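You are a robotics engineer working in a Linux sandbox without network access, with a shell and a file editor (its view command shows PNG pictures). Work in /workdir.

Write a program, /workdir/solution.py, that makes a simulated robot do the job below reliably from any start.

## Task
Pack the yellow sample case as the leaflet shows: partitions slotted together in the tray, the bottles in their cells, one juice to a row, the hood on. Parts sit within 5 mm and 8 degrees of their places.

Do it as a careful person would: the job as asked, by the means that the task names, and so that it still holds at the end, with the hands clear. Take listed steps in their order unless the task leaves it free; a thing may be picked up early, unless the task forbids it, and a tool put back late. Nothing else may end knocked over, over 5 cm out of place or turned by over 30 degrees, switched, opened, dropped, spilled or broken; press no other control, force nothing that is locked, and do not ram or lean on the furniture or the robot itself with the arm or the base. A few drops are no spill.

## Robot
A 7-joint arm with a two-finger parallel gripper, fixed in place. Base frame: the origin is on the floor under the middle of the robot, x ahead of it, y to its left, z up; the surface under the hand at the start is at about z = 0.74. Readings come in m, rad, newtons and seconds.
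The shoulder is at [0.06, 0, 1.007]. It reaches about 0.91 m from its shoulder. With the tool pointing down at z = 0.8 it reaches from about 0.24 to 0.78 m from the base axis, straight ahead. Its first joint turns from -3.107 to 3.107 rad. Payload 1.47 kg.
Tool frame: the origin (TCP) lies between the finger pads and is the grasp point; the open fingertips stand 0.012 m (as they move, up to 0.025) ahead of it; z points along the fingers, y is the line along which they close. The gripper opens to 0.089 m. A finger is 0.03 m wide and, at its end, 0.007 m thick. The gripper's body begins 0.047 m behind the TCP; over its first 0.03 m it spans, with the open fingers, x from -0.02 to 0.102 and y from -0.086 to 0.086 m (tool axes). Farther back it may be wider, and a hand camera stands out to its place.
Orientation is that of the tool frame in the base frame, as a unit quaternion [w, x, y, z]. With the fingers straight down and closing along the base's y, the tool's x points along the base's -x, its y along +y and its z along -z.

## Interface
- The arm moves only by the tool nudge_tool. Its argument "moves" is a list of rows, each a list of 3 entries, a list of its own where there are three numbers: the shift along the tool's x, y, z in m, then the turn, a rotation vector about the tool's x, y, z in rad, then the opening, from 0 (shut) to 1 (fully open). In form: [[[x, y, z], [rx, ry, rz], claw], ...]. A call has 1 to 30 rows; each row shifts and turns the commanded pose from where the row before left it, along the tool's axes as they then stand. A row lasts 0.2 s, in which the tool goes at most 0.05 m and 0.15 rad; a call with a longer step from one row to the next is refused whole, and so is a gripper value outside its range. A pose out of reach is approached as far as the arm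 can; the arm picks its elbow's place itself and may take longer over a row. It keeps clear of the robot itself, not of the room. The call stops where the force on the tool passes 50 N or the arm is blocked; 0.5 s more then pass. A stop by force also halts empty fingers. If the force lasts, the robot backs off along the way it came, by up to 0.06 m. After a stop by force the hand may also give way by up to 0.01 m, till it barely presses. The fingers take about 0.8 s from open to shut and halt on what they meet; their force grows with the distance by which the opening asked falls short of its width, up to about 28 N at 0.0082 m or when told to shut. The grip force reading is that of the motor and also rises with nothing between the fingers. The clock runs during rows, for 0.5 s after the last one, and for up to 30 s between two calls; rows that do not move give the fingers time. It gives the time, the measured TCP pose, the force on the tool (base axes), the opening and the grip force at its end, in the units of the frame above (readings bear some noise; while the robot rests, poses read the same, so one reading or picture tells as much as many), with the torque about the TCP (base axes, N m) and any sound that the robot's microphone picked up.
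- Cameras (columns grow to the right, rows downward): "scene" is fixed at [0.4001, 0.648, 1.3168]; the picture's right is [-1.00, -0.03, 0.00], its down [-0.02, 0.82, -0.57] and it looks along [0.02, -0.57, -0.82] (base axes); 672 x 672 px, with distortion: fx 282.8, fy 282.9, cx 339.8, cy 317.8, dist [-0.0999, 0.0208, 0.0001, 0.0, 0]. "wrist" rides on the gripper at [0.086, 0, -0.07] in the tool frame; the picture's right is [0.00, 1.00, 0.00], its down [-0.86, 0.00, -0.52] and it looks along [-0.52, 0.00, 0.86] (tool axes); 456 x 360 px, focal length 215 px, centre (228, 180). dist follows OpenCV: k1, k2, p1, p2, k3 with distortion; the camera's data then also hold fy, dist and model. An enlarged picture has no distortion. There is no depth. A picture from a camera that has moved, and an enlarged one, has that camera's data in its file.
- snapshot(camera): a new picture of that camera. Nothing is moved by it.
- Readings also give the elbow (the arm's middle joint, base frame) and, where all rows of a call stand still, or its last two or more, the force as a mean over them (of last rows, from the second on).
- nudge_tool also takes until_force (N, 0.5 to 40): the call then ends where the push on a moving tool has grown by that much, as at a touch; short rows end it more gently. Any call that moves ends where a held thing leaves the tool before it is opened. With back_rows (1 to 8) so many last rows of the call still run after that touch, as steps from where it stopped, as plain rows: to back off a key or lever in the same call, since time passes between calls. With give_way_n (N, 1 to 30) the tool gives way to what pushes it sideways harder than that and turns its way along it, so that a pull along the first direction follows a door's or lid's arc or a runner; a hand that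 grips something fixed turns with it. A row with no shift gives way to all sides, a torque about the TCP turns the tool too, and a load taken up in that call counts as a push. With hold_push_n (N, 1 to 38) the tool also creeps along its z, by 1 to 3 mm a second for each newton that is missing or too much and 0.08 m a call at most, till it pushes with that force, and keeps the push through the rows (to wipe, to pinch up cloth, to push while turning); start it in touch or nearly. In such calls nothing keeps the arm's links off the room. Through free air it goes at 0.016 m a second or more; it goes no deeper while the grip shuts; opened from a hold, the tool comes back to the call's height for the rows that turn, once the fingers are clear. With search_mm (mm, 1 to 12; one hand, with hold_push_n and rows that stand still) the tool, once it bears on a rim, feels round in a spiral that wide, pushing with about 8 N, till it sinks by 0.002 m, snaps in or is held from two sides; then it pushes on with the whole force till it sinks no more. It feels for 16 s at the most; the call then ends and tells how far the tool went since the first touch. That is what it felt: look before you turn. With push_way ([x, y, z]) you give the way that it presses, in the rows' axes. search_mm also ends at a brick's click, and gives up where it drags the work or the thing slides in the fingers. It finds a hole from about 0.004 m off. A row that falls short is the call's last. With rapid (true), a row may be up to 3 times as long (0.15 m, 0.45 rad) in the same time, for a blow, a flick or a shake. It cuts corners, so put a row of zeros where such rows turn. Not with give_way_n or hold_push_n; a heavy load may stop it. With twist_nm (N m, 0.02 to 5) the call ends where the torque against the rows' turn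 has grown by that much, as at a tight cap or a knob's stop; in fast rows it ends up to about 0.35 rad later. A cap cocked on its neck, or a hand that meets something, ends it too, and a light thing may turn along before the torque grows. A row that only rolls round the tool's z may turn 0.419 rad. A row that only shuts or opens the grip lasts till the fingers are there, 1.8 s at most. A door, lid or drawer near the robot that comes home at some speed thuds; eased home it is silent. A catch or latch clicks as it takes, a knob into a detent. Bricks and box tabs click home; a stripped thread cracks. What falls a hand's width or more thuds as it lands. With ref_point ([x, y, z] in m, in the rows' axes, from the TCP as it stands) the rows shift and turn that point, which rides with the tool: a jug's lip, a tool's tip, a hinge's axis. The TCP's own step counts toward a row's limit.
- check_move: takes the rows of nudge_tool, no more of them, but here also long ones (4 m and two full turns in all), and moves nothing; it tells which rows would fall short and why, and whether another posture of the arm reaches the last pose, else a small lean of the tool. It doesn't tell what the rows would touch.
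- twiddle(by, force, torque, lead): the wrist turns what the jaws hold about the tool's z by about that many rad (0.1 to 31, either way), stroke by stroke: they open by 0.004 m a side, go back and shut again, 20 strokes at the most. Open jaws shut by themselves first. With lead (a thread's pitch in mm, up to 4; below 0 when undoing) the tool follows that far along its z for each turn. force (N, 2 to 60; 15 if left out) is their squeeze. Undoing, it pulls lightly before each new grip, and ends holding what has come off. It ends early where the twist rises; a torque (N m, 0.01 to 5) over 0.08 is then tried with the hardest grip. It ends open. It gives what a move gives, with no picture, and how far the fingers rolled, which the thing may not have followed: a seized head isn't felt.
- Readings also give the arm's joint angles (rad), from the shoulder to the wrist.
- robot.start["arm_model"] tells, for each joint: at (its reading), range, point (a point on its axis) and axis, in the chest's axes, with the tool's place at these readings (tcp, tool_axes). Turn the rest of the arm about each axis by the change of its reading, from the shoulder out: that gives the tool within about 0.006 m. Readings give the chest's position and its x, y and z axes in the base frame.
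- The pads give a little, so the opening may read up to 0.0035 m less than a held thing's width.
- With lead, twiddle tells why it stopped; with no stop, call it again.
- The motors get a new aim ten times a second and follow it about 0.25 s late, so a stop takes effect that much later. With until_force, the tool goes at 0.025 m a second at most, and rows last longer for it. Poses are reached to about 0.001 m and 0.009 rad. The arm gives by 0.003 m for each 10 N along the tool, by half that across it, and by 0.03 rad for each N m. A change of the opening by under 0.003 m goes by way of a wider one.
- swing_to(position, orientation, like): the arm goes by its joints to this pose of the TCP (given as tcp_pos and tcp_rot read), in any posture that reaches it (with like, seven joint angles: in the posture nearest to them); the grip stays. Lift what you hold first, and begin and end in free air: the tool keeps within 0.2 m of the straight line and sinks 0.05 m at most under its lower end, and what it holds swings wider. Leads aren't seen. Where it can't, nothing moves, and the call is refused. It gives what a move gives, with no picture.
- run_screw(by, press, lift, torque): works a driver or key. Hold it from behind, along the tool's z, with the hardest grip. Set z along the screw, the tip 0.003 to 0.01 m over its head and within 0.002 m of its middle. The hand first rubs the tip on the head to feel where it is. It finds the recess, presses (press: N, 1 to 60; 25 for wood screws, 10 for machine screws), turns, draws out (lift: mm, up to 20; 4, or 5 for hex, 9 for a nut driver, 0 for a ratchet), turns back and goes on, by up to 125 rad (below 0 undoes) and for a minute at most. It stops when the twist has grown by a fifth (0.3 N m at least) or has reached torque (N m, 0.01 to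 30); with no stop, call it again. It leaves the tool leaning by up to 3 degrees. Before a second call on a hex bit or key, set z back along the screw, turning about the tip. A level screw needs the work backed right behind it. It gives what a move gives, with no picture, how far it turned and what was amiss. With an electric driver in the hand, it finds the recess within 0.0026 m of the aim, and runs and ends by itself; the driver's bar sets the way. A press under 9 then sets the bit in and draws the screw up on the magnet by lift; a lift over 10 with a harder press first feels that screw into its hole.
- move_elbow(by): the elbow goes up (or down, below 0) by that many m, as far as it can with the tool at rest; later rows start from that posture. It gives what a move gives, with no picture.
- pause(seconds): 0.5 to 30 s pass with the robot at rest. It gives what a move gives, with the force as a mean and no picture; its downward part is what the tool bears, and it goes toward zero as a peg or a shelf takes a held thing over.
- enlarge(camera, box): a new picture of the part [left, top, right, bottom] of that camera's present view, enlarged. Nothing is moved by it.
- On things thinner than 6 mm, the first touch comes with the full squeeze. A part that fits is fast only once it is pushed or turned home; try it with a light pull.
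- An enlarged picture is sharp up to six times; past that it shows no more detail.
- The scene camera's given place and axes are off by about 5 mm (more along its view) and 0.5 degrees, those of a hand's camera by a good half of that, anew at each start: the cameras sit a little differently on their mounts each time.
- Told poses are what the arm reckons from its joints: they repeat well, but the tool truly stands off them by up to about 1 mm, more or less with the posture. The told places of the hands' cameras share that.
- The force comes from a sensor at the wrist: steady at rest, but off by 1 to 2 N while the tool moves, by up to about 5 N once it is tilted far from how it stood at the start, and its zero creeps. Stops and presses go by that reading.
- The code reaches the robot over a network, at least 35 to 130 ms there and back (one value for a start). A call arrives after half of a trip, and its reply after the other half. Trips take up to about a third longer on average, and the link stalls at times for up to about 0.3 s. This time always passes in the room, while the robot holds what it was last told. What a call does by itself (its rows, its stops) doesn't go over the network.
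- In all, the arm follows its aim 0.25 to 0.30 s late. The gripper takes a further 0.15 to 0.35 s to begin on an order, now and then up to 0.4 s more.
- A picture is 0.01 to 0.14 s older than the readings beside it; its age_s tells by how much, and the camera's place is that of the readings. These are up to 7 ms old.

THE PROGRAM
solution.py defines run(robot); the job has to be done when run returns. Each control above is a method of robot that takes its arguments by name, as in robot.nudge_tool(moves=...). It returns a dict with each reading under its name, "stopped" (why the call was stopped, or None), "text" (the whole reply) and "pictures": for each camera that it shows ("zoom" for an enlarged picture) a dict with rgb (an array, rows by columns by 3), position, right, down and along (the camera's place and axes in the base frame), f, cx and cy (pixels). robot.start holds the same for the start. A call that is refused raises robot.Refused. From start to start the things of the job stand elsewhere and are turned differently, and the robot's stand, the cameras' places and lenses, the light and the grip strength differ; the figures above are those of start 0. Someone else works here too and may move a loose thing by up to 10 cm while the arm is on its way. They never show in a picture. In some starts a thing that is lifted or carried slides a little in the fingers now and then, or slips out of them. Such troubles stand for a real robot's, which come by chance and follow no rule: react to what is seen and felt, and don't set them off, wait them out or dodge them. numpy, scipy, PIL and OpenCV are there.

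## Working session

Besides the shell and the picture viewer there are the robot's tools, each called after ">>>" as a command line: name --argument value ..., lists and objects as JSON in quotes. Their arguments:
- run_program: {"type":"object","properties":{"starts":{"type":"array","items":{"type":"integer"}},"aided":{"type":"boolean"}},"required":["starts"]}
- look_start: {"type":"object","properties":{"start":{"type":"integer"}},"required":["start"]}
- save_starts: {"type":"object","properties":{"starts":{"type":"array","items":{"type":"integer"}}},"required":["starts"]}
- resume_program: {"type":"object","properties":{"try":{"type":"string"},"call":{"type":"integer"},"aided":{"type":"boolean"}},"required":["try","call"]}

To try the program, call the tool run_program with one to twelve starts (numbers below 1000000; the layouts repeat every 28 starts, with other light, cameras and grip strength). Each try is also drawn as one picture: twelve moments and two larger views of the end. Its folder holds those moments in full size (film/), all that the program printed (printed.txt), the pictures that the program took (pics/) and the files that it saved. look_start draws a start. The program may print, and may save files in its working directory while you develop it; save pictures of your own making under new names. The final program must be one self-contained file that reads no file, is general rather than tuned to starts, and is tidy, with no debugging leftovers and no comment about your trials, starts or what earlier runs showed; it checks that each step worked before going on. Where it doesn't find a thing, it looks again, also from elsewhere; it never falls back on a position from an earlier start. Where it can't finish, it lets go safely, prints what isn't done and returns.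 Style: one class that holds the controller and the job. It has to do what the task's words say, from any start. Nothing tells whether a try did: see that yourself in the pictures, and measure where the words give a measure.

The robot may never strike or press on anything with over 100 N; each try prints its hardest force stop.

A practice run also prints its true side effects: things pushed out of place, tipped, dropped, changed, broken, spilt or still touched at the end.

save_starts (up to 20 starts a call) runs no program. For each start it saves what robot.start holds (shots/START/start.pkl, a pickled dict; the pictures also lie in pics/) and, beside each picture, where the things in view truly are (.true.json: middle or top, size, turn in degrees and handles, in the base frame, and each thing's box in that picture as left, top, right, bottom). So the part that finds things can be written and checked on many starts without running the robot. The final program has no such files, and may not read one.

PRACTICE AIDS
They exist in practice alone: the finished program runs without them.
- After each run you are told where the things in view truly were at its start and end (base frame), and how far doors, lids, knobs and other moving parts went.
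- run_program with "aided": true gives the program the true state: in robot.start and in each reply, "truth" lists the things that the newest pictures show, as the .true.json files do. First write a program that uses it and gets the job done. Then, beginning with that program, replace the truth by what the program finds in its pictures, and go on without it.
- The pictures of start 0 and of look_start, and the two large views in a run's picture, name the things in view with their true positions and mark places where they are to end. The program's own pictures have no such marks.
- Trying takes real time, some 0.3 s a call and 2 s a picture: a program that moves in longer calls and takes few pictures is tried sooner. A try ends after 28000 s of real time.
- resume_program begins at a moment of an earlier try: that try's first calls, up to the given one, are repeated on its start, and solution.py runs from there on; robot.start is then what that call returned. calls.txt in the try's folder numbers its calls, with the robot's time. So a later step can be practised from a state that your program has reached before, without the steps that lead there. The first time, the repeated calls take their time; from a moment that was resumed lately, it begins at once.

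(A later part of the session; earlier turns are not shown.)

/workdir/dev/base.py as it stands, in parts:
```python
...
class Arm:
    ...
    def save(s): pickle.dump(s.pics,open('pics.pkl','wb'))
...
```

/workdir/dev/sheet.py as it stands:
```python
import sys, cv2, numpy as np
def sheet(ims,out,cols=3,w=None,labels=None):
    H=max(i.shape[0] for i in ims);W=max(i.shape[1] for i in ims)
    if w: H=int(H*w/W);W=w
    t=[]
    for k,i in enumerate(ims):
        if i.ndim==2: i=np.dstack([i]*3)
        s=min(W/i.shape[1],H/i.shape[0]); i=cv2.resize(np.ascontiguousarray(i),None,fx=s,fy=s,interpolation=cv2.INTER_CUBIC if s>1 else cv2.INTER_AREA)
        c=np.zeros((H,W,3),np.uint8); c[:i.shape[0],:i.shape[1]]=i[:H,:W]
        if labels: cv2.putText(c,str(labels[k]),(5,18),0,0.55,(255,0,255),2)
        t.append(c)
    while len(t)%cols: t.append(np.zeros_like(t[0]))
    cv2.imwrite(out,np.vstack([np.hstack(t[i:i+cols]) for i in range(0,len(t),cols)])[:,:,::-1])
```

```bash
cd /workdir; python3 - <<'E'
import pickle, numpy as np
from scipy.spatial.transform import Rotation as Rot
import matplotlib
E
python3 - <<'E'
import pickle, numpy as np
from scipy.spatial.transform import Rotation as Rot
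np.set_printoptions(suppress=True,linewidth=200,precision=1)
L=pickle.load(open('/workdir/runs/010_start3/log.pkl','rb'))[:-1]
def orth(M): U,_,V=np.linalg.svd(M); return U@V
X=orth(sum(l['R'].T@l['C'] for l in L if l['C'] is not None)); print(np.round(X,4).tolist())
for k in range(3):
    S=[l for l in L if l['tag']=='t%d'%k]
    print('t',k)
    for j in range(3): print('  ',np.array([(l['p'][j]-[0.45,0.15,0.92][j])*1e3 for l in S]))
for k in range(3):
    S=[l for l in L if l['tag']=='r%d'%k]
    print('r',k)
    for j in range(3): print('  ',np.array([Rot.from_matrix(orth(l['C'])@X.T@L[0]['cR'].T).as_rotvec()[j]*1e3 for l in S]))
    for j in range(3): print('  p',np.array([(l['p'][j]-l['cp'][j])*1e3 for l in S]))
E
```

```text
[[0.001, -0.8566, -0.516], [1.0, 0.0015, -0.0005], [0.0012, -0.516, 0.8566]]
t 0
   [-0.1 -0.1  1.4  1.2  1.2  1.2  1.2  1.2  1.2  3.   2.8  2.8  2.8  2.8  2.8  3.6  4.3  4.3  4.3  4.3  4.3  5.1]
   [ 0.2  0.2  0.1  0.1  0.2  0.1  0.1  0.2  0.1 -0.1  0.   0.   0.   0.   0.   0.7 -0.3 -0.2 -0.2 -0.2 -0.2  0.4]
   [0.1 0.2 0.2 0.1 0.1 0.1 0.1 0.1 0.1 0.3 0.1 0.1 0.1 0.1 0.1 0.2 0.3 0.3 0.3 0.3 0.3 0.1]
t 1
   [5.1 5.1 5.1 5.1 5.1 5.1 5.2 5.2 5.2 5.2 5.2 5.2 5.2 5.3 5.3 5.3 5.3 5.3 5.5 5.6 5.6 5.6]
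   [0.3 0.4 0.4 0.4 0.3 0.3 1.7 1.6 1.6 1.6 1.6 1.6 3.4 3.2 3.2 3.2 3.2 3.2 4.8 4.6 4.6 4.6]
   [0.2 0.2 0.2 0.2 0.2 0.2 0.3 0.4 0.4 0.4 0.4 0.4 0.2 0.3 0.3 0.3 0.3 0.3 0.2 0.3 0.3 0.3]
t 2
   [5.6 5.6 5.6 5.6 5.4 5.4 5.4 5.4 5.4 5.5 5.5 5.5 5.5 5.5 5.4 5.4 5.4 5.4 5.4 5.5 5.4 5.4]
   [4.6 4.6 4.6 4.6 4.5 4.5 4.5 4.5 4.5 4.4 4.4 4.4 4.4 4.4 4.4 4.4 4.4 4.4 4.4 4.6 4.6 4.6]
   [0.3 0.3 0.3 0.3 1.3 1.1 1.2 1.1 1.2 2.4 2.2 2.2 2.2 2.2 3.2 3.  3.  3.  3.  4.4 4.2 4.2]
r 0
   [-0.3 -0.3  6.7  6.7 12.1 12.1 12.2 12.2 18.7 18.8 18.7 24.4 24.4 31.4]
   [-1.7 -1.7  3.8  3.9 -2.6 -2.6 -2.7 -2.7  2.9  2.9  2.9 -4.4 -4.2  1.5]
   [2.9 2.9 3.2 3.  2.8 2.9 2.8 2.8 2.5 2.6 2.6 2.8 2.9 2.3]
  p [1.  1.  1.2 1.1 1.  1.  1.  1.  1.1 1.1 1.1 1.1 1.  1. ]
  p [ 0.2  0.2 -0.   0.1 -0.1 -0.  -0.  -0.  -0.2 -0.1 -0.1 -0.2 -0.2 -0.3]
  p [-0.2 -0.2 -0.1 -0.2 -0.2 -0.2 -0.2 -0.2 -0.2 -0.2 -0.2 -0.1 -0.2 -0.2]
r 1
   [31.1 31.1 31.1 25.7 25.6 25.7 32.3 32.3 27.1 27.  27.  27.  27.  28. ]
   [ 1.2  1.2  1.2  8.2  8.1  8.2 13.4 13.6 20.1 20.3 20.2 20.2 20.2 33. ]
   [2.7 2.8 2.7 2.6 2.5 2.5 2.7 2.5 2.6 2.4 2.4 2.4 2.4 2.4]
  p [1.1 1.1 1.1 1.1 1.2 1.2 0.6 0.6 0.8 1.1 1.1 1.1 1.1 1.1]
  p [-0.2 -0.2 -0.2 -0.2 -0.2 -0.2  0.5  0.5  0.6  0.6  0.6  0.6  0.6  0.4]
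  p [-0.2 -0.1 -0.2 -0.2 -0.1 -0.1 -0.1 -0.2 -0.1 -0.1 -0.1 -0.1 -0.1 -0.3]
r 2
   [28.2 28.2 28.2 28.  28.  28.  28.  28.  33.2 33.1 33.1 33.1 33.4 33.3]
   [32.5 32.5 32.5 32.5 32.5 32.5 32.5 32.5 25.3 25.6 25.6 25.6 26.4 26.4]
   [ 2.3  2.3  2.3 11.  11.  11.  11.  11.  20.1 20.  20.  20.  28.8 28.5]
  p [1.3 1.2 1.2 1.2 1.2 1.2 1.2 1.2 1.3 1.1 1.2 1.2 1.2 1.2]
  p [0.6 0.6 0.6 0.6 0.6 0.6 0.6 0.6 0.5 0.5 0.5 0.5 0.5 0.5]
  p [-0.1 -0.1 -0.1 -0.1 -0.1 -0.1 -0.1 -0.1  0.  -0.1 -0.1 -0.1 -0.1 -0.1]Traceback (most recent call last):
  File "<stdin>", line 3, in <module>
ModuleNotFoundError: No module named 'matplotlib'
```

```bash
cd /workdir; python3 - <<'E'
import sys; sys.path.insert(0,'dev')
from sheet import *; import pickle, numpy as np
P=pickle.load(open('runs/008_start3/pics.pkl','rb'))
Q=pickle.load(open('runs/006_start3/pics.pkl','rb'))
sheet([Q[0]['rgb'][130:290,130:290],Q[0]['rgb'][350:510,440:600],P[8]['rgb'][0:120,160:280],Q[1]['rgb'][190:350,290:450],P[13]['rgb'][80:200,130:250],Q[2]['rgb'][170:330,230:390]],'pics/a.png',3,w=400)
np.set_printoptions(suppress=True,precision=4)
for s in (0,1,3,9,14):
    d=pickle.load(open(f'shots/{s}/start.pkl','rb')); w=d['pictures']['wrist']; R=np.array(d['arm_model']['tool_axes']).T
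    print((R.T@np.stack([w['right'],w['down'],w['along']],1)).ravel(), R.T@(w['position']-d['tcp_pos']))
E
```

```text
[ 0.001  -0.855  -0.5187  1.      0.0009  0.0004  0.0001 -0.5187  0.855 ] [ 0.0863 -0.0004 -0.0703]
[-0.0004 -0.8564 -0.5164  1.     -0.0011  0.0011 -0.0015 -0.5164  0.8564] [ 0.0854  0.0002 -0.0702]
[ 0.0012 -0.8567 -0.5159  1.      0.0007  0.0013 -0.0008 -0.5159  0.8566] [ 0.0866 -0.     -0.0704]
[-0.0009 -0.8561 -0.517   1.      0.0001 -0.0017  0.0015 -0.517   0.856 ] [ 0.0856 -0.0002 -0.0701]
[-0.0005 -0.8556 -0.5176  1.     -0.0002 -0.0005  0.0003 -0.5176  0.8556] [ 0.0865 -0.     -0.0703]
```

View /workdir/pics/a.png

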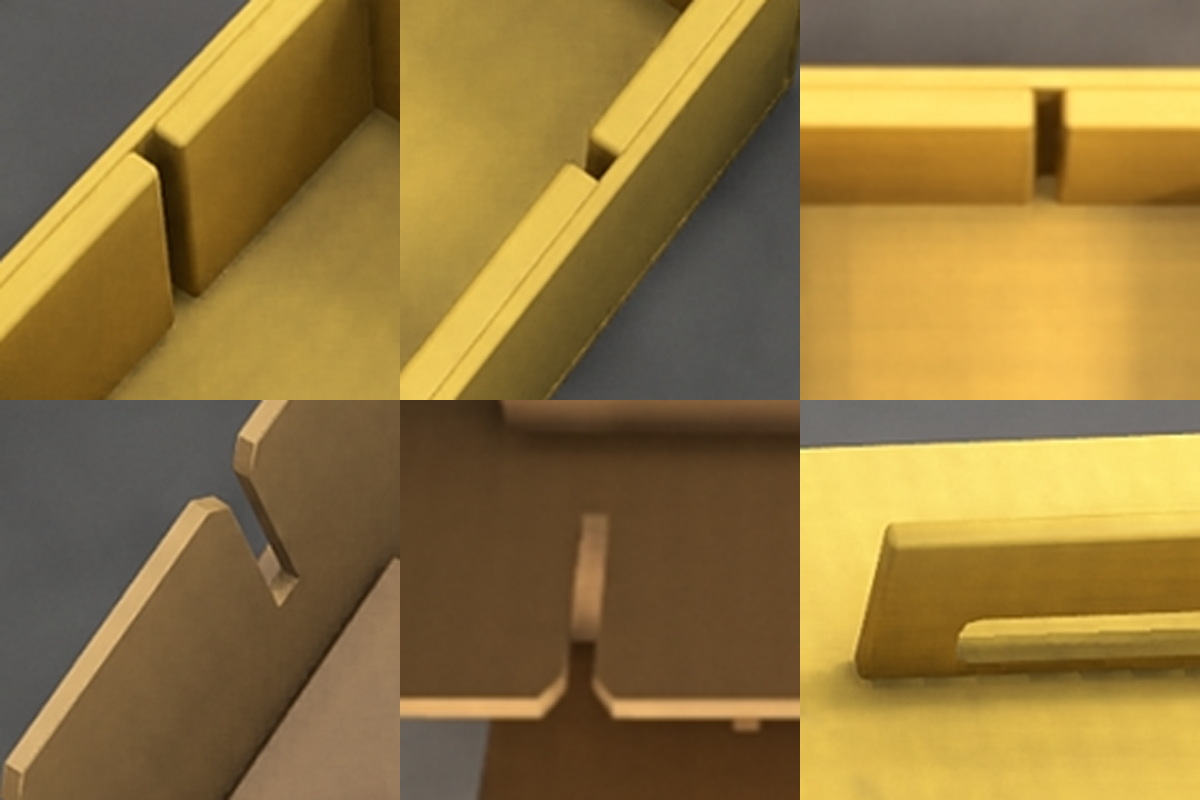

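```bash
cd /workdir; python3 - <<'E'
import pickle, numpy as np
np.set_printoptions(suppress=True,precision=2)
P=pickle.load(open('runs/008_start3/pics.pkl','rb'))
s,c=np.sin(np.radians(31.1)),np.cos(np.radians(31.1))
X=np.array([[0,-c,-s],[1,0,0],[0,-s,c]])
from scipy.spatial.transform import Rotation as Rot
A=[]
for p in P:
    if p['cam']=='wrist':
        C=np.stack([p['right'],p['down'],p['along']],1); R=C@X.T
        A.append(np.r_[R.T@(p['position']-p['tcp'])*1e3, Rot.from_matrix(p['R'].T@R).as_rotvec()*1e3])
A=np.array(A); print(A.mean(0),A.std(0))
for s in range(0,28,3):
    d=pickle.load(open(f'shots/{s}/start.pkl','rb')); w=d['pictures']['wrist']; R=np.array(d['arm_model']['tool_axes']).T
    C=np.stack([w['right'],w['down'],w['along']],1); R2=C@X.T
    print(s,R2.T@(w['position']-d['tcp_pos'])*1e3,Rot.from_matrix(R.T@R2).as_rotvec()*1e3)
E
```

```text
[ 86.14   0.01 -70.37   0.11  -0.68  -1.05] [0.42 0.54 0.22 1.27 1.23 1.02]
0 [ 86.15  -0.3  -70.51] [ 0.09 -2.49 -0.98]
3 [ 86.66   0.12 -70.3 ] [-0.79  0.74 -1.23]
6 [ 86.9   -0.21 -70.63] [-0.18 -0.38  0.4 ]
9 [ 85.54  -0.41 -70.1 ] [ 1.48 -0.5   0.85]
12 [ 86.12   0.72 -70.49] [ 0.    0.68 -0.37]
15 [ 86.57   0.09 -70.37] [ 2.05 -1.43  0.6 ]
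18 [ 86.26   0.56 -70.48] [-0.46 -0.36  1.12]
21 [ 86.55   0.11 -70.15] [-0.38 -0.59  0.04]
24 [ 86.54   0.21 -70.6 ] [-0.49 -1.69 -1.09]
27 [ 86.4    0.23 -70.63] [0.61 0.12 0.4 ]
```

```bash
cd /workdir; cat > dev/geo0.py <<'E'
"""offline measuring prototype"""
import numpy as np, cv2
from types import SimpleNamespace as Rec
from scipy.spatial.transform import Rotation as Rot
from scipy.ndimage import gaussian_filter1d
from scipy.optimize import least_squares
def pose(p,rv=(0,0,0)):
    T=np.eye(4); T[:3,:3]=Rot.from_rotvec(rv).as_matrix(); T[:3,3]=p; return T
def act(T,X): return X@T[:3,:3].T+T[:3,3]
def cam(p):
    T=np.eye(4); U,_,V=np.linalg.svd(np.stack([p['right'],p['down'],p['along']],1)); T[:3,:3]=U@V; T[:3,3]=p['position']; return T
def pr(p,Xc): return np.stack([p['cx']+p['f']*Xc[...,0]/Xc[...,2],p['cy']+p['f']*Xc[...,1]/Xc[...,2]],-1)
def rect_edges(x0,x1,y0,y1,z,sign=1,which='xXyY'):
    E={'y':((x0,y0,z),(x1,y0,z),(0,sign,0)),'Y':((x0,y1,z),(x1,y1,z),(0,-sign,0)),'x':((x0,y0,z),(x0,y1,z),(sign,0,0)),'X':((x1,y0,z),(x1,y1,z),(-sign,0,0))}
    return [E[k] for k in which]
def samples(edges,n=20):
    P=[];T=[];I=[];K=[]
    for k,(a,b,i) in enumerate(edges):
        a,b=np.array(a,float),np.array(b,float); t=np.linspace(.08,.92,n) if np.linalg.norm(b-a)>0.01 else np.linspace(.3,.7,n)
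        P.append(a+(b-a)*t[:,None]); T.append(np.tile((b-a)/np.linalg.norm(b-a),(n,1))); I.append(np.tile(i,(n,1))); K+= [k]*n
    return np.vstack(P),np.vstack(T),np.vstack(I).astype(float),np.array(K)
def measure(p,ch,M,S,rng,off=0.0):
    P,T,I,K=S; u=pr(p,act(M,P)); t=pr(p,act(M,P+T*1e-4))-u; t/=np.linalg.norm(t,axis=1)[:,None]
    n=np.stack([-t[:,1],t[:,0]],1); n*=np.sign(np.sum(n*(pr(p,act(M,P+I*1e-4))-u),1))[:,None]
    s=np.arange(-rng-3,rng+3.01,0.5)
    pts=u[:,None,None]+n[:,None,None]*s[None,:,None,None]+t[:,None,None]*np.array([-1.5,0,1.5])[None,None,:,None]+off
    prof=cv2.remap(ch,pts[...,0].reshape(len(u),-1).astype('f4'),pts[...,1].reshape(len(u),-1).astype('f4'),cv2.INTER_LINEAR,borderMode=cv2.BORDER_REPLICATE).reshape(len(u),len(s),3).mean(2)
    g=gaussian_filter1d(prof,1.5,axis=1,order=1)*2
    pk=(g[:,1:-1]>g[:,:-2])&(g[:,1:-1]>=g[:,2:])&(np.abs(s[1:-1])<=rng)
    sc=np.where(pk,g[:,1:-1]*np.exp(-0.5*(s[1:-1]/rng*1.2)**2),0); j=sc.argmax(1)+1; i=np.arange(len(u))
    a,b,c=g[i,j-1],g[i,j],g[i,j+1]; d=s[j]+0.25*(a-c)/np.minimum(a-2*b+c,-1e-6)
    H,W=ch.shape; ok=(sc.max(1)>3)&(u[:,0]>4)&(u[:,0]<W-5)&(u[:,1]>4)&(u[:,1]<H-5)
    return u+n*d[:,None],n,ok
def draw(p,M,edges,scale=2,img=None):
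    im=cv2.resize(p['rgb'],None,fx=scale,fy=scale,interpolation=cv2.INTER_CUBIC) if img is None else img
    for a,b,*_ in edges:
        u=(pr(p,act(M,np.array([a,b],float))))*scale-0.5
        cv2.line(im,tuple((u[0]*16).astype(int).tolist()),tuple((u[1]*16).astype(int).tolist()),(0,255,255),1,cv2.LINE_AA,4)
    return im
E
cat > dev/m1.py <<'E'
import sys; sys.path.insert(0,'dev')
from geo0 import *; from sheet import *; import pickle
np.set_printoptions(suppress=True,precision=2,linewidth=200)
P=pickle.load(open('runs/008_start3/pics.pkl','rb'))
V=[P[i] for i in (1,3,5,7,8,0,2,4,6)]
def model(d):
    L,W,l,w,g,e=d[:6]*1e-3; z=0.05
    E=rect_edges(-L,L,-W,W,z)+rect_edges(-l,l,-w,w,z,-1,'yY')+rect_edges(-l,l,-w,-g,z,-1,'xX')+rect_edges(-l,l,g,w,z,-1,'xX')
    E+=rect_edges(l,e,-g,g,z,-1,'yYX')+rect_edges(-e,-l,-g,g,z,-1,'yYx')
    return E
x=np.r_[0.458,0.208,0.74,np.radians(-179),np.zeros(6),79,50,71,47,2.3,76]
CH=[p['rgb'].astype('f4')@np.array([.6,.4,-.6],'f4') for p in V]
def Ms(x,i): return np.linalg.inv(cam(V[i])@pose(x[4:7]*1e-3,x[7:10]*1e-3))@pose(x[:3],(0,0,x[3]))
for it,rng in enumerate((12,8,6,3,3,2,2)):
    S=samples(model(x[10:])); Z=[measure(p,CH[i],Ms(x,i),S,rng,-0.5) for i,p in enumerate(V)]
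    def res(x,split=False):
        Q=samples(model(x[10:]))[0]; r=[]
        for i,p in enumerate(V):
            m,n,ok=Z[i]; Xc=act(Ms(x,i),Q); e=np.sum((pr(p,Xc)-m)*n,1)*Xc[:,2]/p['f']*1e3
            if it<3: ok=ok&(S[3]<4)
            r.append(np.where(ok,e,0))
        if split: return r
        return np.concatenate(r+[(x[4:10]/5),(x[10:12]-[79,50])*(3 if it<4 else 1),(x[12:]-[71,47,2.3,76])*.1,[(x[2]-0.74)*100]])
    x=least_squares(res,x,loss='soft_l1',f_scale=0.2,x_scale=np.r_[1e-3*np.ones(4),np.ones(12)]).x
    print(np.r_[x[:3]*1e3,np.degrees(x[3]),x[4:]])
for r in res(x,True): print(np.array([np.median(r[S[3]==k]) for k in range(16)]))
np.save('dev/cal8.npy',x)
E
python3 dev/m1.py
```

```text
[ 457.54  208.17  740.51 -179.3    -2.4     1.7     1.15    4.34    0.21    2.51   79.34   50.05   71.     47.      2.3    76.  ]
[ 457.55  208.17  740.5  -179.31   -2.41    1.68    1.16    4.29    0.23    2.52   79.33   50.05   71.     47.      2.3    76.  ]
[ 457.55  208.17  740.54 -179.31   -2.42    1.67    0.86    4.23    0.23    2.56   79.43   50.1    71.     47.      2.3    76.  ]
[ 457.48  208.19  739.4  -179.15   -2.95    0.8     3.26    0.88    2.51    0.61   78.99   49.87   70.32   46.51    2.16   75.73]
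[ 457.48  208.19  739.36 -179.15   -2.93    0.8     3.59    0.89    2.44    0.5    78.89   49.8    70.22   46.45    2.14   75.63]
[ 457.48  208.19  739.37 -179.15   -2.94    0.8     3.55    0.89    2.47    0.6    78.9    49.81   70.23   46.46    2.14   75.64]
[ 457.48  208.19  739.37 -179.15   -2.94    0.8     3.56    0.89    2.46    0.62   78.89   49.81   70.23   46.46    2.14   75.64]
[-0.35  0.58  0.02 -0.12 -0.28 -0.5  -0.45 -0.15 -0.35 -0.11  0.16  0.27 -0.51 -0.21 -0.64 -0.21]
[ 0.24 -0.3  -0.91  0.43  0.2  -0.57 -0.07 -0.09 -0.04 -0.05  0.09 -0.31 -0.17  0.1   0.08 -0.34]
[ 0.06 -0.47 -0.05 -0.43 -0.27 -0.13  0.6  -0.19  0.67 -0.16 -0.18 -0.07  0.06 -0.04  0.17  0.14]
[ 0.17 -0.24  0.42 -0.25 -0.44  0.09 -0.07  0.12 -0.06 -0.04 -0.09  0.14 -0.15  0.13 -0.07 -0.38]
[-0.05 -0.38 -0.1  -0.37 -0.16 -0.05  0.07 -0.04  0.15  0.1   0.03 -0.09 -0.1   0.04  0.14 -0.1 ]
[-0.2   0.77  0.36  0.2   0.39  0.05 -0.3   0.24 -0.14  0.14 -0.06  0.37  0.26 -0.3  -0.47 -0.03]
[ 0.2   0.07 -0.66  0.84  0.41  0.18  0.11 -0.12  0.25  0.03 -0.04  0.09  0.2  -0.19  0.18  0.28]
[ 0.35 -0.16  0.13 -0.03  0.52  0.37  0.93 -0.08  0.87 -0.19  0.13 -0.02  0.25  0.06  0.2   1.13]
[ 0.18  0.14  0.79  0.3   0.57 -0.04  0.27  0.14  0.23 -0.06  0.13 -0.15  0.08  0.16 -0.36  0.25]
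```

```bash
cd /workdir; cat > dev/m2.py <<'E'
import sys; sys.path.insert(0,'dev')
from geo0 import *; from sheet import *; import pickle
np.set_printoptions(suppress=True,precision=3,linewidth=200)
P=pickle.load(open('runs/008_start3/pics.pkl','rb'))
for i in (0,2,4,6):
    a,b=P[i],P[i+1]; print(a['f'],a['cx'],a['cy'],b['f'],b['cx'],b['cy'],a['position']-b['position'])
    A=a['rgb'].astype('f4').mean(2);B=b['rgb'].astype('f4').mean(2)
    M=np.array([[.5,0,113.75],[0,.5,89.75]],'f4')
    cc,M=cv2.findTransformECC(cv2.GaussianBlur(B,(0,0),1.2),A,M,cv2.MOTION_AFFINE,(3,200,1e-7),None,1)
    print(cc,M.ravel(), M@[227.5,179.5,1])
Q=pickle.load(open('runs/006_start3/pics.pkl','rb'))
d=pickle.load(open('shots/3/start.pkl','rb'))['pictures']['scene']
print({k:v for k,v in Q[0].items() if k in('f','cx','cy')},d['f'],d['fy'],d['cx'],d['cy'],d['dist'])
x=np.load('dev/cal8.npy')
exec(open('dev/m1.py').read().split('def model')[1].split('x=np.r_')[0].join(['def model','']))
ims=[]
for i in (1,3):
    M=np.linalg.inv(cam(P[i])@pose(x[4:7]*1e-3,x[7:10]*1e-3))@pose(x[:3],(0,0,x[3]))
    ims.append(draw(P[i],M,model(x[10:]),2))
sheet([ims[0][30:650,200:720],ims[1][150:600,120:800]],'pics/a.png',2)
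E
python3 dev/m2.py
```

```text
215.4 228.0 180.0 430.9 228.0 180.0 [0. 0. 0.]
0.9941195307437769 [  0.501   0.001 113.387   0.      0.5    89.829] [227.396 179.555]
215.4 228.0 180.0 430.9 228.0 180.0 [ 0. -0.  0.]
0.9945886113748493 [  0.499   0.001 113.632  -0.      0.501  89.515] [227.413 179.352]
215.4 228.0 180.0 430.9 228.0 180.0 [ 0.  0. -0.]
0.9930004015242286 [  0.501  -0.    113.679  -0.      0.5    90.06 ] [227.545 179.695]
215.4 228.0 180.0 430.9 228.0 180.0 [0. 0. 0.]
0.9943890783275525 [  0.5    -0.    113.905  -0.      0.5    89.878] [227.596 179.593]
{'f': 2147.8, 'cx': 335.9, 'cy': -59.5} 363.6 363.6 339.8 317.8 [-0.1    0.021  0.     0.     0.   ]
```

View /workdir/pics/a.png

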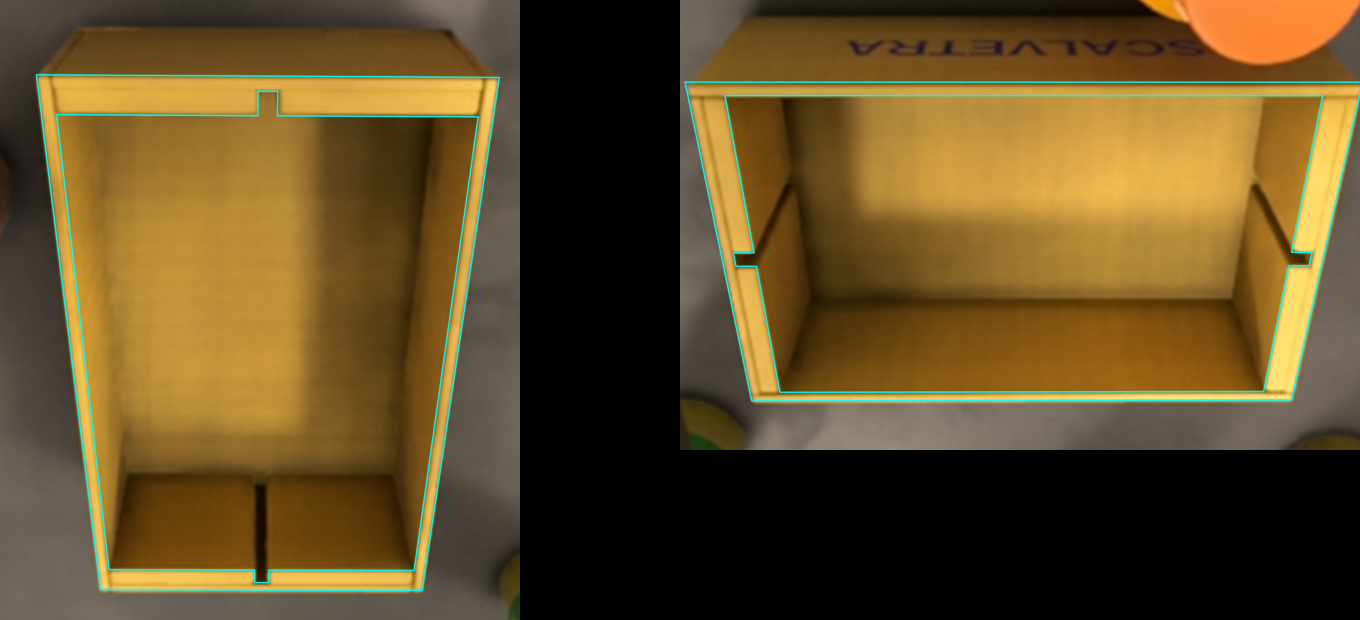

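```bash
cd /workdir; cat > dev/m3.py <<'E'
import sys; sys.path.insert(0,'dev')
from geo0 import *; from sheet import *; import pickle
np.set_printoptions(suppress=True,precision=2,linewidth=200)
P=pickle.load(open('runs/008_start3/pics.pkl','rb'))
x=np.load('dev/cal8.npy')
exec(open('dev/m1.py').read().split('def model')[1].split('x=np.r_')[0].join(['def model','']))
S=samples(model(np.array([79,50,70.3,46.6,2.2,75.8])))
for w in ([.6,.4,-.6],[.3,.6,.1]):
  for i in (1,3,5,7,8):
    p=P[i]; ch=p['rgb'].astype('f4')@np.array(w,'f4')
    M=np.linalg.inv(cam(P[i])@pose(x[4:7]*1e-3,x[7:10]*1e-3))@pose(x[:3],(0,0,x[3])); y=np.zeros(4)
    Mf=lambda y:M@pose(y[:3]*1e-3,(0,0,y[3]*1e-3))
    for rng in (3,2,2):
        m,n,ok=measure(p,ch,Mf(y),S,rng,-0.5)
        def res(y):
            Xc=act(Mf(y),S[0]); return np.where(ok,np.sum((pr(p,Xc)-m)*n,1)*Xc[:,2]/p['f']*1e3,0)
        y=least_squares(res,y,loss='soft_l1',f_scale=.2).x
    r=res(y); print(i,y,np.array([np.median(r[S[3]==k]) for k in range(16)]))
p=P[1];print(p['rgb'][28:80:1,200].T)
E
python3 dev/m3.py
```

```text
1 [-0.26  0.06  0.53 -1.46] [-0.58  0.28 -0.21 -0.53 -0.1  -0.18 -0.25  0.1  -0.22  0.18  0.24  0.28 -0.18 -0.3  -0.37  0.06]
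3 [-0.07  0.3   0.01  0.95] [ 0.06 -0.35 -0.8   0.04  0.04 -0.24  0.05 -0.06  0.12 -0.08 -0.17  0.07 -0.08 -0.05  0.32 -0.11]
5 [-0.37 -0.12 -0.89  0.4 ] [ 0.43 -0.45 -0.12 -0.29 -0.25 -0.29  0.24 -0.22  0.32 -0.19 -0.05 -0.09  0.1   0.17  0.12 -0.17]
7 [-0.1  -0.23 -0.07 -1.68] [-0.02 -0.24  0.12 -0.24 -0.18  0.04  0.09  0.02  0.04 -0.07  0.21 -0.06 -0.12  0.24 -0.06 -0.15]
8 [ 0.   -0.02 -0.46  0.79] [-0.   -0.3  -0.22 -0.44 -0.13 -0.05 -0.03 -0.15  0.09 -0.03  0.07 -0.   -0.13  0.19  0.11 -0.11]
1 [-0.29  0.06  0.57 -1.21] [-0.64  0.26 -0.27 -0.55 -0.14 -0.17 -0.25  0.13 -0.21  0.18  0.21  0.22 -0.25 -0.31 -0.41  0.06]
3 [-0.09  0.2   0.14  1.07] [-0.05 -0.41 -0.84 -0.    0.01 -0.3  -0.02 -0.05  0.05 -0.09 -0.18  0.04 -0.09 -0.05  0.23 -0.16]
5 [-0.33 -0.11 -0.75  0.4 ] [ 0.34 -0.48 -0.17 -0.35 -0.28 -0.28  0.2  -0.21  0.3  -0.21 -0.05 -0.09  0.09  0.11  0.08 -0.18]
7 [-0.11 -0.2  -0.   -1.69] [-0.1  -0.26  0.07 -0.29 -0.25  0.03  0.03 -0.02  0.02 -0.03  0.17 -0.08 -0.14  0.2  -0.09 -0.18]
8 [-0.05 -0.01 -0.33  0.71] [-0.17 -0.31 -0.3  -0.51 -0.19 -0.11 -0.09 -0.14  0.03 -0.04  0.04 -0.01 -0.13  0.09  0.04 -0.12]
[[ 58  74  80  82  83  85  88  91  94  94  96  98  98 101 104 103 104 105 107 108 109 111 112 114 123 154 193 215 221 221 220 218 218 222 223 222 222 221 220 219 219 218 212 189 155 139 143 143 147
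  151 152 154]
 [ 44  55  58  59  59  60  62  64  67  67  68  69  69  72  73  73  74  75  76  77  78  79  79  80  87 113 148 167 171 172 171 168 169 173 173 172 173 172 170 169 170 169 165 144 112 100 104 105 108
  111 112 113]
 [ 27  28  26  23  23  25  26  27  28  27  27  28  27  29  29  28  29  29  30  29  30  30  29  27  26  40  61  72  72  71  69  65  66  69  70  70  71  71  70  70  70  70  70  58  37  33  39  39  40
   42  41  41]]
```

```bash
cd /workdir; cat > dev/reach.py <<'E'
import json, numpy as np
S=np.array([0.06,0,1.007])
def stretch(p,z):
    w=p-0.247*z-S; h=w@z; rho=np.linalg.norm(w-h*z); return np.hypot(rho-0.076,h)
def need(c,yaw,z,lim=0.641):
    d=np.array([np.cos(yaw),np.sin(yaw),0]); p=np.array([c[0],c[1],z]); 
    if d@(p-S)<0: d=-d
    out=[]
    for off in (0,0.048):
        best=(9,)
        for l in range(0,61,2):
            zz=np.cos(np.radians(l))*np.array([0,0,-1])+np.sin(np.radians(l))*d
            s=stretch(p-off*d,zz); best=min(best,(s,l))
            if s<=lim: out.append(str(l)); break
        else: out.append('X%d'%((best[0]-lim)*1e3))
    return '/'.join(out)
for s in range(28):
    t=json.load(open(f'shots/{s}/pics/000_scene.true.json'))['things']; T={x['name']:x for x in t}
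    g=lambda n:(np.array(T[n]['centre']),np.radians(T[n]['yaw']))
    tr,ty=g('shelf tray'); d=np.array([np.cos(ty),np.sin(ty),0])
    sh=[x for x in t if x['name']=='short partition']; B=np.array([x['centre'] for x in t if 'bottle' in x['name']])
    lp=g('long partition'); dd=np.array([np.cos(lp[1]),np.sin(lp[1])])
    near=min(np.linalg.norm(B[:,:2]-np.array(x['centre'][:2]),axis=1).min() for x in sh+[T['long partition']])
    q=np.abs((B-tr)[:,:2]@np.array([d[:2],[-d[1],d[0]]]).T)-[0.079,0.05]
    print(s,'long',need(*lp,0.85).ljust(9),'short',' '.join(need(x['centre'],lp[1],0.85) for x in sh).ljust(14),'| put long',need(tr,ty,0.885).ljust(6),'short',' '.join(need(tr+k*.024*d,ty+np.pi/2,0.91) for k in (1,-1)).ljust(12),'| hood',need(*g('case hood'),0.88).split('/')[0],need(tr,ty,0.995).split('/')[0],'| bottle-part %.3f bottle-tray %.3f'%(near,np.linalg.norm(np.maximum(q,0),axis=1).min()))
E
python3 dev/reach.py
```

```text
0 long 0/0       short 0/0 0/0        | put long 0/0    short 0/0 0/0      | hood 0 0 | bottle-part 0.084 bottle-tray 0.145
1 long 26/14     short 0/0 6/0        | put long 0/0    short 0/0 0/0      | hood 0 0 | bottle-part 0.134 bottle-tray 0.050
2 long X1/42     short 2/0 20/10      | put long 0/0    short 0/0 0/0      | hood 0 0 | bottle-part 0.112 bottle-tray 0.050
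3 long 0/0       short 0/0 0/0        | put long 0/0    short 0/0 0/0      | hood 0 0 | bottle-part 0.119 bottle-tray 0.043
4 long 12/2      short 0/0 0/0        | put long 0/0    short 0/0 0/0      | hood 0 0 | bottle-part 0.210 bottle-tray 0.065
5 long 2/0       short 0/0 0/0        | put long 0/0    short 0/0 0/0      | hood 0 0 | bottle-part 0.200 bottle-tray 0.051
6 long 0/0       short 0/0 0/0        | put long 0/0    short 0/0 0/0      | hood 0 0 | bottle-part 0.099 bottle-tray 0.064
7 long 0/0       short 0/0 0/0        | put long 0/0    short 0/0 0/0      | hood 0 0 | bottle-part 0.093 bottle-tray 0.073
8 long 2/0       short 0/0 0/0        | put long 0/0    short 0/0 0/0      | hood 0 0 | bottle-part 0.103 bottle-tray 0.134
9 long 0/0       short 0/0 0/0        | put long 0/0    short 0/0 0/0      | hood 0 0 | bottle-part 0.075 bottle-tray 0.048
10 long 0/0       short 0/0 0/0        | put long 0/0    short 0/0 0/0      | hood 0 0 | bottle-part 0.110 bottle-tray 0.048
11 long 0/0       short 0/0 0/0        | put long 0/0    short 0/0 0/0      | hood 0 0 | bottle-part 0.121 bottle-tray 0.062
12 long 0/0       short 0/0 0/0        | put long 0/0    short 0/0 0/0      | hood 0 0 | bottle-part 0.062 bottle-tray 0.074
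13 long X59/X61   short 0/0 X12/X14    | put long 0/0    short 0/0 0/0      | hood 0 0 | bottle-part 0.128 bottle-tray 0.054
14 long 0/0       short 0/0 0/0        | put long 0/0    short 0/0 0/0      | hood 0 0 | bottle-part 0.119 bottle-tray 0.054
15 long 0/0       short 0/0 0/0        | put long 0/0    short 0/0 0/0      | hood 0 14 | bottle-part 0.138 bottle-tray 0.079
16 long 10/0      short 0/0 0/0        | put long 0/0    short 0/0 0/0      | hood 0 0 | bottle-part 0.130 bottle-tray 0.047
17 long 8/0       short 0/0 0/0        | put long 0/0    short 0/0 0/0      | hood 0 0 | bottle-part 0.077 bottle-tray 0.057
18 long 0/0       short 0/0 0/0        | put long 0/0    short 0/0 0/0      | hood 0 0 | bottle-part 0.105 bottle-tray 0.045
19 long 0/0       short 0/0 0/0        | put long 0/0    short 0/0 0/0      | hood 0 0 | bottle-part 0.104 bottle-tray 0.055
20 long 0/0       short 0/0 0/0        | put long 0/0    short 0/0 0/0      | hood 0 4 | bottle-part 0.089 bottle-tray 0.105
21 long 0/0       short 0/0 0/0        | put long 0/0    short 0/0 0/0      | hood 0 0 | bottle-part 0.094 bottle-tray 0.054
22 long 8/0       short 0/0 0/0        | put long 0/0    short 0/0 0/0      | hood 0 0 | bottle-part 0.086 bottle-tray 0.078
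23 long 0/0       short 0/0 0/0        | put long 0/0    short 0/0 0/0      | hood 0 0 | bottle-part 0.148 bottle-tray 0.064
24 long 0/0       short 0/0 0/0        | put long 0/0    short 0/0 0/0      | hood 0 0 | bottle-part 0.194 bottle-tray 0.046
25 long 32/20     short 0/0 12/2       | put long 0/0    short 0/0 0/0      | hood 0 0 | bottle-part 0.078 bottle-tray 0.057
26 long 6/0       short 0/0 0/0        | put long 0/0    short 0/0 0/0      | hood 0 0 | bottle-part 0.154 bottle-tray 0.070
27 long 2/0       short 0/0 0/0        | put long 0/0    short 0/0 0/0      | hood 0 2 | bottle-part 0.146 bottle-tray 0.095
```

>>> save_starts --starts '[41,69,30,43]'

```text
shots/41: start.pkl, pics/000_scene.true.json, pics/000_wrist.true.json
shots/69: start.pkl, pics/000_scene.true.json, pics/000_wrist.true.json
shots/30: start.pkl, pics/000_scene.true.json, pics/000_wrist.true.json
shots/43: start.pkl, pics/000_scene.true.json, pics/000_wrist.true.json
```

```bash
cd /workdir; python3 - <<'E'
import json
for s in (13,41,69,2,30):
    t=json.load(open(f'shots/{s}/pics/000_scene.true.json'))['things']; print(s,[(x['name'][:5],x['centre'][:2]) for x in t if 'bottle' not in x['name']])
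E
cat > dev/mot.py <<'E'
import numpy as np, cv2, pickle
from types import SimpleNamespace as Rec
from scipy.spatial.transform import Rotation as Rot
np.set_printoptions(suppress=True,precision=1,linewidth=200)
SH=np.array([0.06,0,1.007]); UP=np.array([0,0,1.])
def unit(v): return v/np.linalg.norm(v)
def pose(p=(0,0,0),rv=(0,0,0)):
    T=np.eye(4); T[:3,:3]=Rot.from_rotvec(rv).as_matrix(); T[:3,3]=p; return T
def hand(p,yaw,lean=0):
    """camera on the side `yaw`; tip leans toward that side by `lean`."""
    return pose(p,(0,0,yaw))@pose(rv=(np.pi,0,0))@pose(rv=(0,lean,0))
def stretch(T):
    w=T[:3,3]-0.247*T[:3,2]-SH; h=w@T[:3,2]; return np.hypot(np.linalg.norm(w-h*T[:3,2])-0.076,h)
def roll(T):
    u=T[:3,:3].T@(T[:3,3]-SH); return -np.arctan2(u[1],u[0])
def polar(T):
    d=T[:3,3]-SH; az=np.arctan2(d[1],d[0]); z=pose(rv=(0,0,-az))[:3,:3]@T[:3,2]
    return np.array([np.hypot(d[0],d[1]),az,T[2,3],z[0],z[1],roll(T)])
def unpolar(s):
    r,az,h,a,b,ro=s; p=np.array([SH[0]+r*np.cos(az),r*np.sin(az),h]); z=pose(rv=(0,0,az))[:3,:3]@np.array([a,b,-np.sqrt(1-a*a-b*b)])
    u=p-SH; u=unit(u-(u@z)*z); x=np.cos(ro)*u+np.sin(ro)*np.cross(z,u)
    T=np.eye(4); T[:3]=np.stack([x,np.cross(z,x),z,p],1); return T
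def within(T,depth):
    c=T[:3,3]-depth*UP; ax=unit(np.cross(c-SH,UP))
    while stretch(T)>0.640: T=pose(c,ax*0.004)@pose(-c)@T
    return T
def proj(p,X):
    d=np.asarray(X,float)-p['position']
    x,y,z=d@p['right'],d@p['down'],d@p['along']; x=x/z;y=y/z
    if 'dist' in p:
        k=p['dist'];r2=x*x+y*y;g=1+k[0]*r2+k[1]*r2*r2; x=x*g;y=y*g
    return np.stack([p['cx']+p['f']*x,p['cy']+p.get('fy',p['f'])*y],-1)
class Arm:
    def __init__(s,robot):
        s.r=robot; s.take(robot.start); s.claw=1.0; s.pics=[]; s.aim=s.T.copy(); s.verbose=False
    def take(s,r):
        s.last=r; q=r['tcp_rot']; s.T=pose(r['tcp_pos'],Rot.from_quat(q[1:]+q[:1]).as_rotvec())
    def follow(s,path,**kw):
        rows=[]
        for T in path:
            D=np.linalg.inv(s.aim)@T; rows.append([D[:3,3].tolist(),Rot.from_matrix(D[:3,:3]).as_rotvec().tolist(),s.claw]); s.aim=T
        for i in range(0,len(rows),30):
            r=s.r.nudge_tool(moves=rows[i:i+30],**kw); s.take(r)
            if r['stopped'] or 'out of reach' in r['text']:
                print('STOP',r['stopped'],r['text'].replace('\n',' | ')); s.aim=s.T.copy(); break
        if s.verbose: print('at',s.T[:3,3]*1e3,'err',(s.T-s.aim)[:3,3]*1e3,'F',r['ft_force'],r['ft_torque'],'w',r['grip_width'],r['grip_force'],'t',r['time'],'q',r['joint angles'],'%.2f'%roll(s.aim))
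        if 'sound' in r['text']: print(r['text'].replace('\n',' | '))
        return r
    def line(s,T,step=0.04,depth=None,**kw):
        A=s.aim; d=T[:3,3]-A[:3,3]; w=Rot.from_matrix(T[:3,:3]@A[:3,:3].T).as_rotvec()
        n=int(max(1,np.ceil(np.linalg.norm(d)/step),np.ceil(np.linalg.norm(w)/0.12))); path=[]
        for t in np.arange(1,n+1)/n:
            P=pose(rv=w*t)@A; P[:3,3]=A[:3,3]+d*t; path.append(P if depth is None else within(P,depth))
        return s.follow(path,**kw)
    def shift(s,d,**kw): return s.line(pose(d)@s.aim,**kw)
    def travel(s,T,depth=0.02):
        a,b=polar(s.aim),polar(T); n=int(max(1,np.linalg.norm((b-a)[:3]*[1,max(a[0],b[0]),1])/0.035,(abs((b-a)[5]-(b-a)[1])+np.linalg.norm((b-a)[3:5]))/0.11)+1)
        return s.follow([within(unpolar(a+(b-a)*t),depth) for t in np.arange(1,n+1)/n])
    def grip(s,w):
        s.claw=w/0.089; return s.follow([s.aim])
    def snap(s,cam='wrist',box=None,tag=''):
        r=s.r.snapshot(camera=cam) if box is None else s.r.enlarge(camera=cam,box=[float(b) for b in box])
        p=list(r['pictures'].values())[0]; p['T']=s.T.copy(); p['tag']=tag; p['truth']=r.get('truth'); p['cam']=cam; p['w']=s.last['grip_width']
        s.pics.append(p); return p
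    def save(s): pickle.dump(s.pics,open('pics.pkl','wb'))
def azi(p): return np.arctan2(p[1],p[0]-SH[0])
def flip(p,yaw): return yaw if np.cos(yaw-azi(p))>0 else yaw+np.pi
def find(a,name,near):
    c=[t for t in a.last['truth'] if t['name']==name]
    return min(c,key=lambda t:np.linalg.norm(np.array(t['centre'])-near)) if c else None
def inhand(a,name,tag=''):
    t=find(a,name,a.T[:3,3])
    if t: print(tag,name,'rel',a.T[:3,:3].T@(t['centre']-a.T[:3,3])*1e3,'yaw %.0f'%((t['yaw']-np.degrees(np.arctan2(a.T[1,0],a.T[0,0]))+90)%180-90),'tilt',t['tilt'],'F',a.last['ft_force'],a.last['ft_torque'],'w',a.last['grip_width'],a.last['grip_force'],'t',a.last['time'])
E
cat > dev/e6.py <<'E'
def run(robot):
    a=Arm(robot); TT=robot.start['truth']; T={t['name']:t for t in TT}; sc=robot.start['pictures']['scene']
    a.travel(unpolar(np.r_[polar(a.aim)[:5],np.sign(roll(a.aim))*1.5])); a.take(robot.move_elbow(by=0.1)); a.aim=a.T.copy()
    a.verbose=True
    def side(tag,c):
        u,v=proj(sc,c); k=max(57,sc['f']*0.11/np.linalg.norm(c-sc['position'])); a.snap('scene',[u-k,v-k,u+k,v+k],tag)
    def present(name,tilts):
        d=unit((a.T[:3,3]-sc['position'])*[1,1,0])
        for tl in tilts:
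            p=np.array([0.5,0.0,1.03]); y=flip(p,np.arctan2(p[1]-sc['position'][1],p[0]-sc['position'][0])+np.pi/2)
            v=unit((sc['position']-p)*[1,1,0]); H=hand(p,y); H[:3,:3]=Rot.from_rotvec(np.cross(v,UP)*tl).as_matrix()@H[:3,:3]
            if tl<1: a.travel(H)
            else: a.line(H)
            side(name,a.T[:3,3]+a.T[:3,2]*0.06); inhand(a,name)
        a.line(hand(p,y))
    # holder loose?
    s=min([t for t in TT if t['name']=='short partition'],key=lambda t:t['centre'][0]); c=np.array(s['centre']); y=flip(c,np.radians(s['yaw']))
    a.grip(0.018); a.travel(hand([c[0],c[1],0.99],y)); a.line(hand([c[0],c[1],0.87],y)); a.snap(tag='pre'); a.line(hand([c[0],c[1],0.829],y),step=0.01); a.grip(0); inhand(a,'short partition')
    for i in range(3): a.shift([-0.005,0,0],step=0.002,until_force=8); print(find(a,'long partition',c),find(a,'partition holder',c))
    a.shift([0,0,0.03],step=0.01); inhand(a,'short partition'); a.shift([0,0,0.13]); a.snap(tag='short'); a.snap('wrist',[171,40,285,130],'short')
    here=a.aim.copy(); present('short partition',[0.7]); a.travel(here); a.shift([0,0,-0.13]); a.shift([0,0,-0.03],step=0.003,until_force=4); inhand(a,'short partition'); a.grip(0.018); a.shift([0,0,0.16])
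    # hood
    c=np.array(T['case hood']['centre']); y=flip(c,np.radians(T['case hood']['yaw']))
    a.grip(0.025); a.travel(hand([c[0],c[1],0.99],y)); a.line(hand([c[0],c[1],0.872],y),step=0.02); a.grip(0); a.snap(tag='hood'); inhand(a,'case hood')
    a.shift([0,0,0.14]); inhand(a,'case hood'); a.snap(tag='hood'); here=a.aim.copy()
    present('case hood',[0.7,1.5,2.0]); a.travel(here); a.shift([0,0,-0.13]); a.shift([0,0,-0.015],step=0.002,until_force=4); a.grip(0.025); a.shift([0,0,0.13])
    # long
    s=find(a,'long partition',c) or T['long partition']; c=np.array(s['centre']); y=flip(c,np.radians(s['yaw']))
    a.grip(0.018); a.travel(hand([c[0],c[1],0.99],y)); a.line(hand([c[0],c[1],0.829],y),step=0.02); a.grip(0); inhand(a,'long partition'); a.shift([0,0,0.03],step=0.01); a.shift([0,0,0.13])
    a.snap(tag='long'); a.snap('wrist',[171,40,285,130],'long'); present('long partition',[0.7])
    c=np.array(T['shelf tray']['centre']); y=flip(c,np.radians(T['shelf tray']['yaw'])); a.travel(hand([c[0],c[1],0.99],y)); a.line(hand([c[0],c[1],0.883],y))
    for i in range(8):
        a.line(pose([0.0003*(i%3),0.0004*(i%2),0])@a.aim); a.follow([a.aim]*2); p=a.snap('wrist',[76,20,380,260] if i%2 else [190,40,266,100],'hover')
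        print('cam-tcp',(p['position']-a.T[:3,3])*1e3,(a.T[:3,3]-c)*1e3, Rot.from_matrix(a.T[:3,:3].T@np.stack([p['right'],p['down'],p['along']],1)).as_rotvec()*1e3)
    a.save()
E
cat dev/mot.py dev/e6.py > solution.py
```

```text
13 [('shelf', [0.372, 0.543]), ('long ', [0.242, 0.765]), ('short', [0.205, 0.677]), ('short', [0.224, 0.721]), ('case ', [0.692, 0.207])]
41 [('shelf', [0.372, 0.543]), ('long ', [0.242, 0.765]), ('short', [0.205, 0.677]), ('short', [0.224, 0.721]), ('case ', [0.692, 0.207]), ('parti', [0.223, 0.719])]
69 [('shelf', [0.372, 0.543]), ('long ', [0.242, 0.765]), ('short', [0.205, 0.677]), ('short', [0.223, 0.721]), ('case ', [0.692, 0.207])]
2 [('shelf', [0.291, 0.499]), ('long ', [0.129, 0.791]), ('short', [0.076, 0.711]), ('short', [0.102, 0.751]), ('case ', [0.583, 0.286])]
30 [('shelf', [0.291, 0.499]), ('long ', [0.129, 0.791]), ('short', [0.076, 0.711]), ('short', [0.102, 0.751]), ('case ', [0.583, 0.286])]
```

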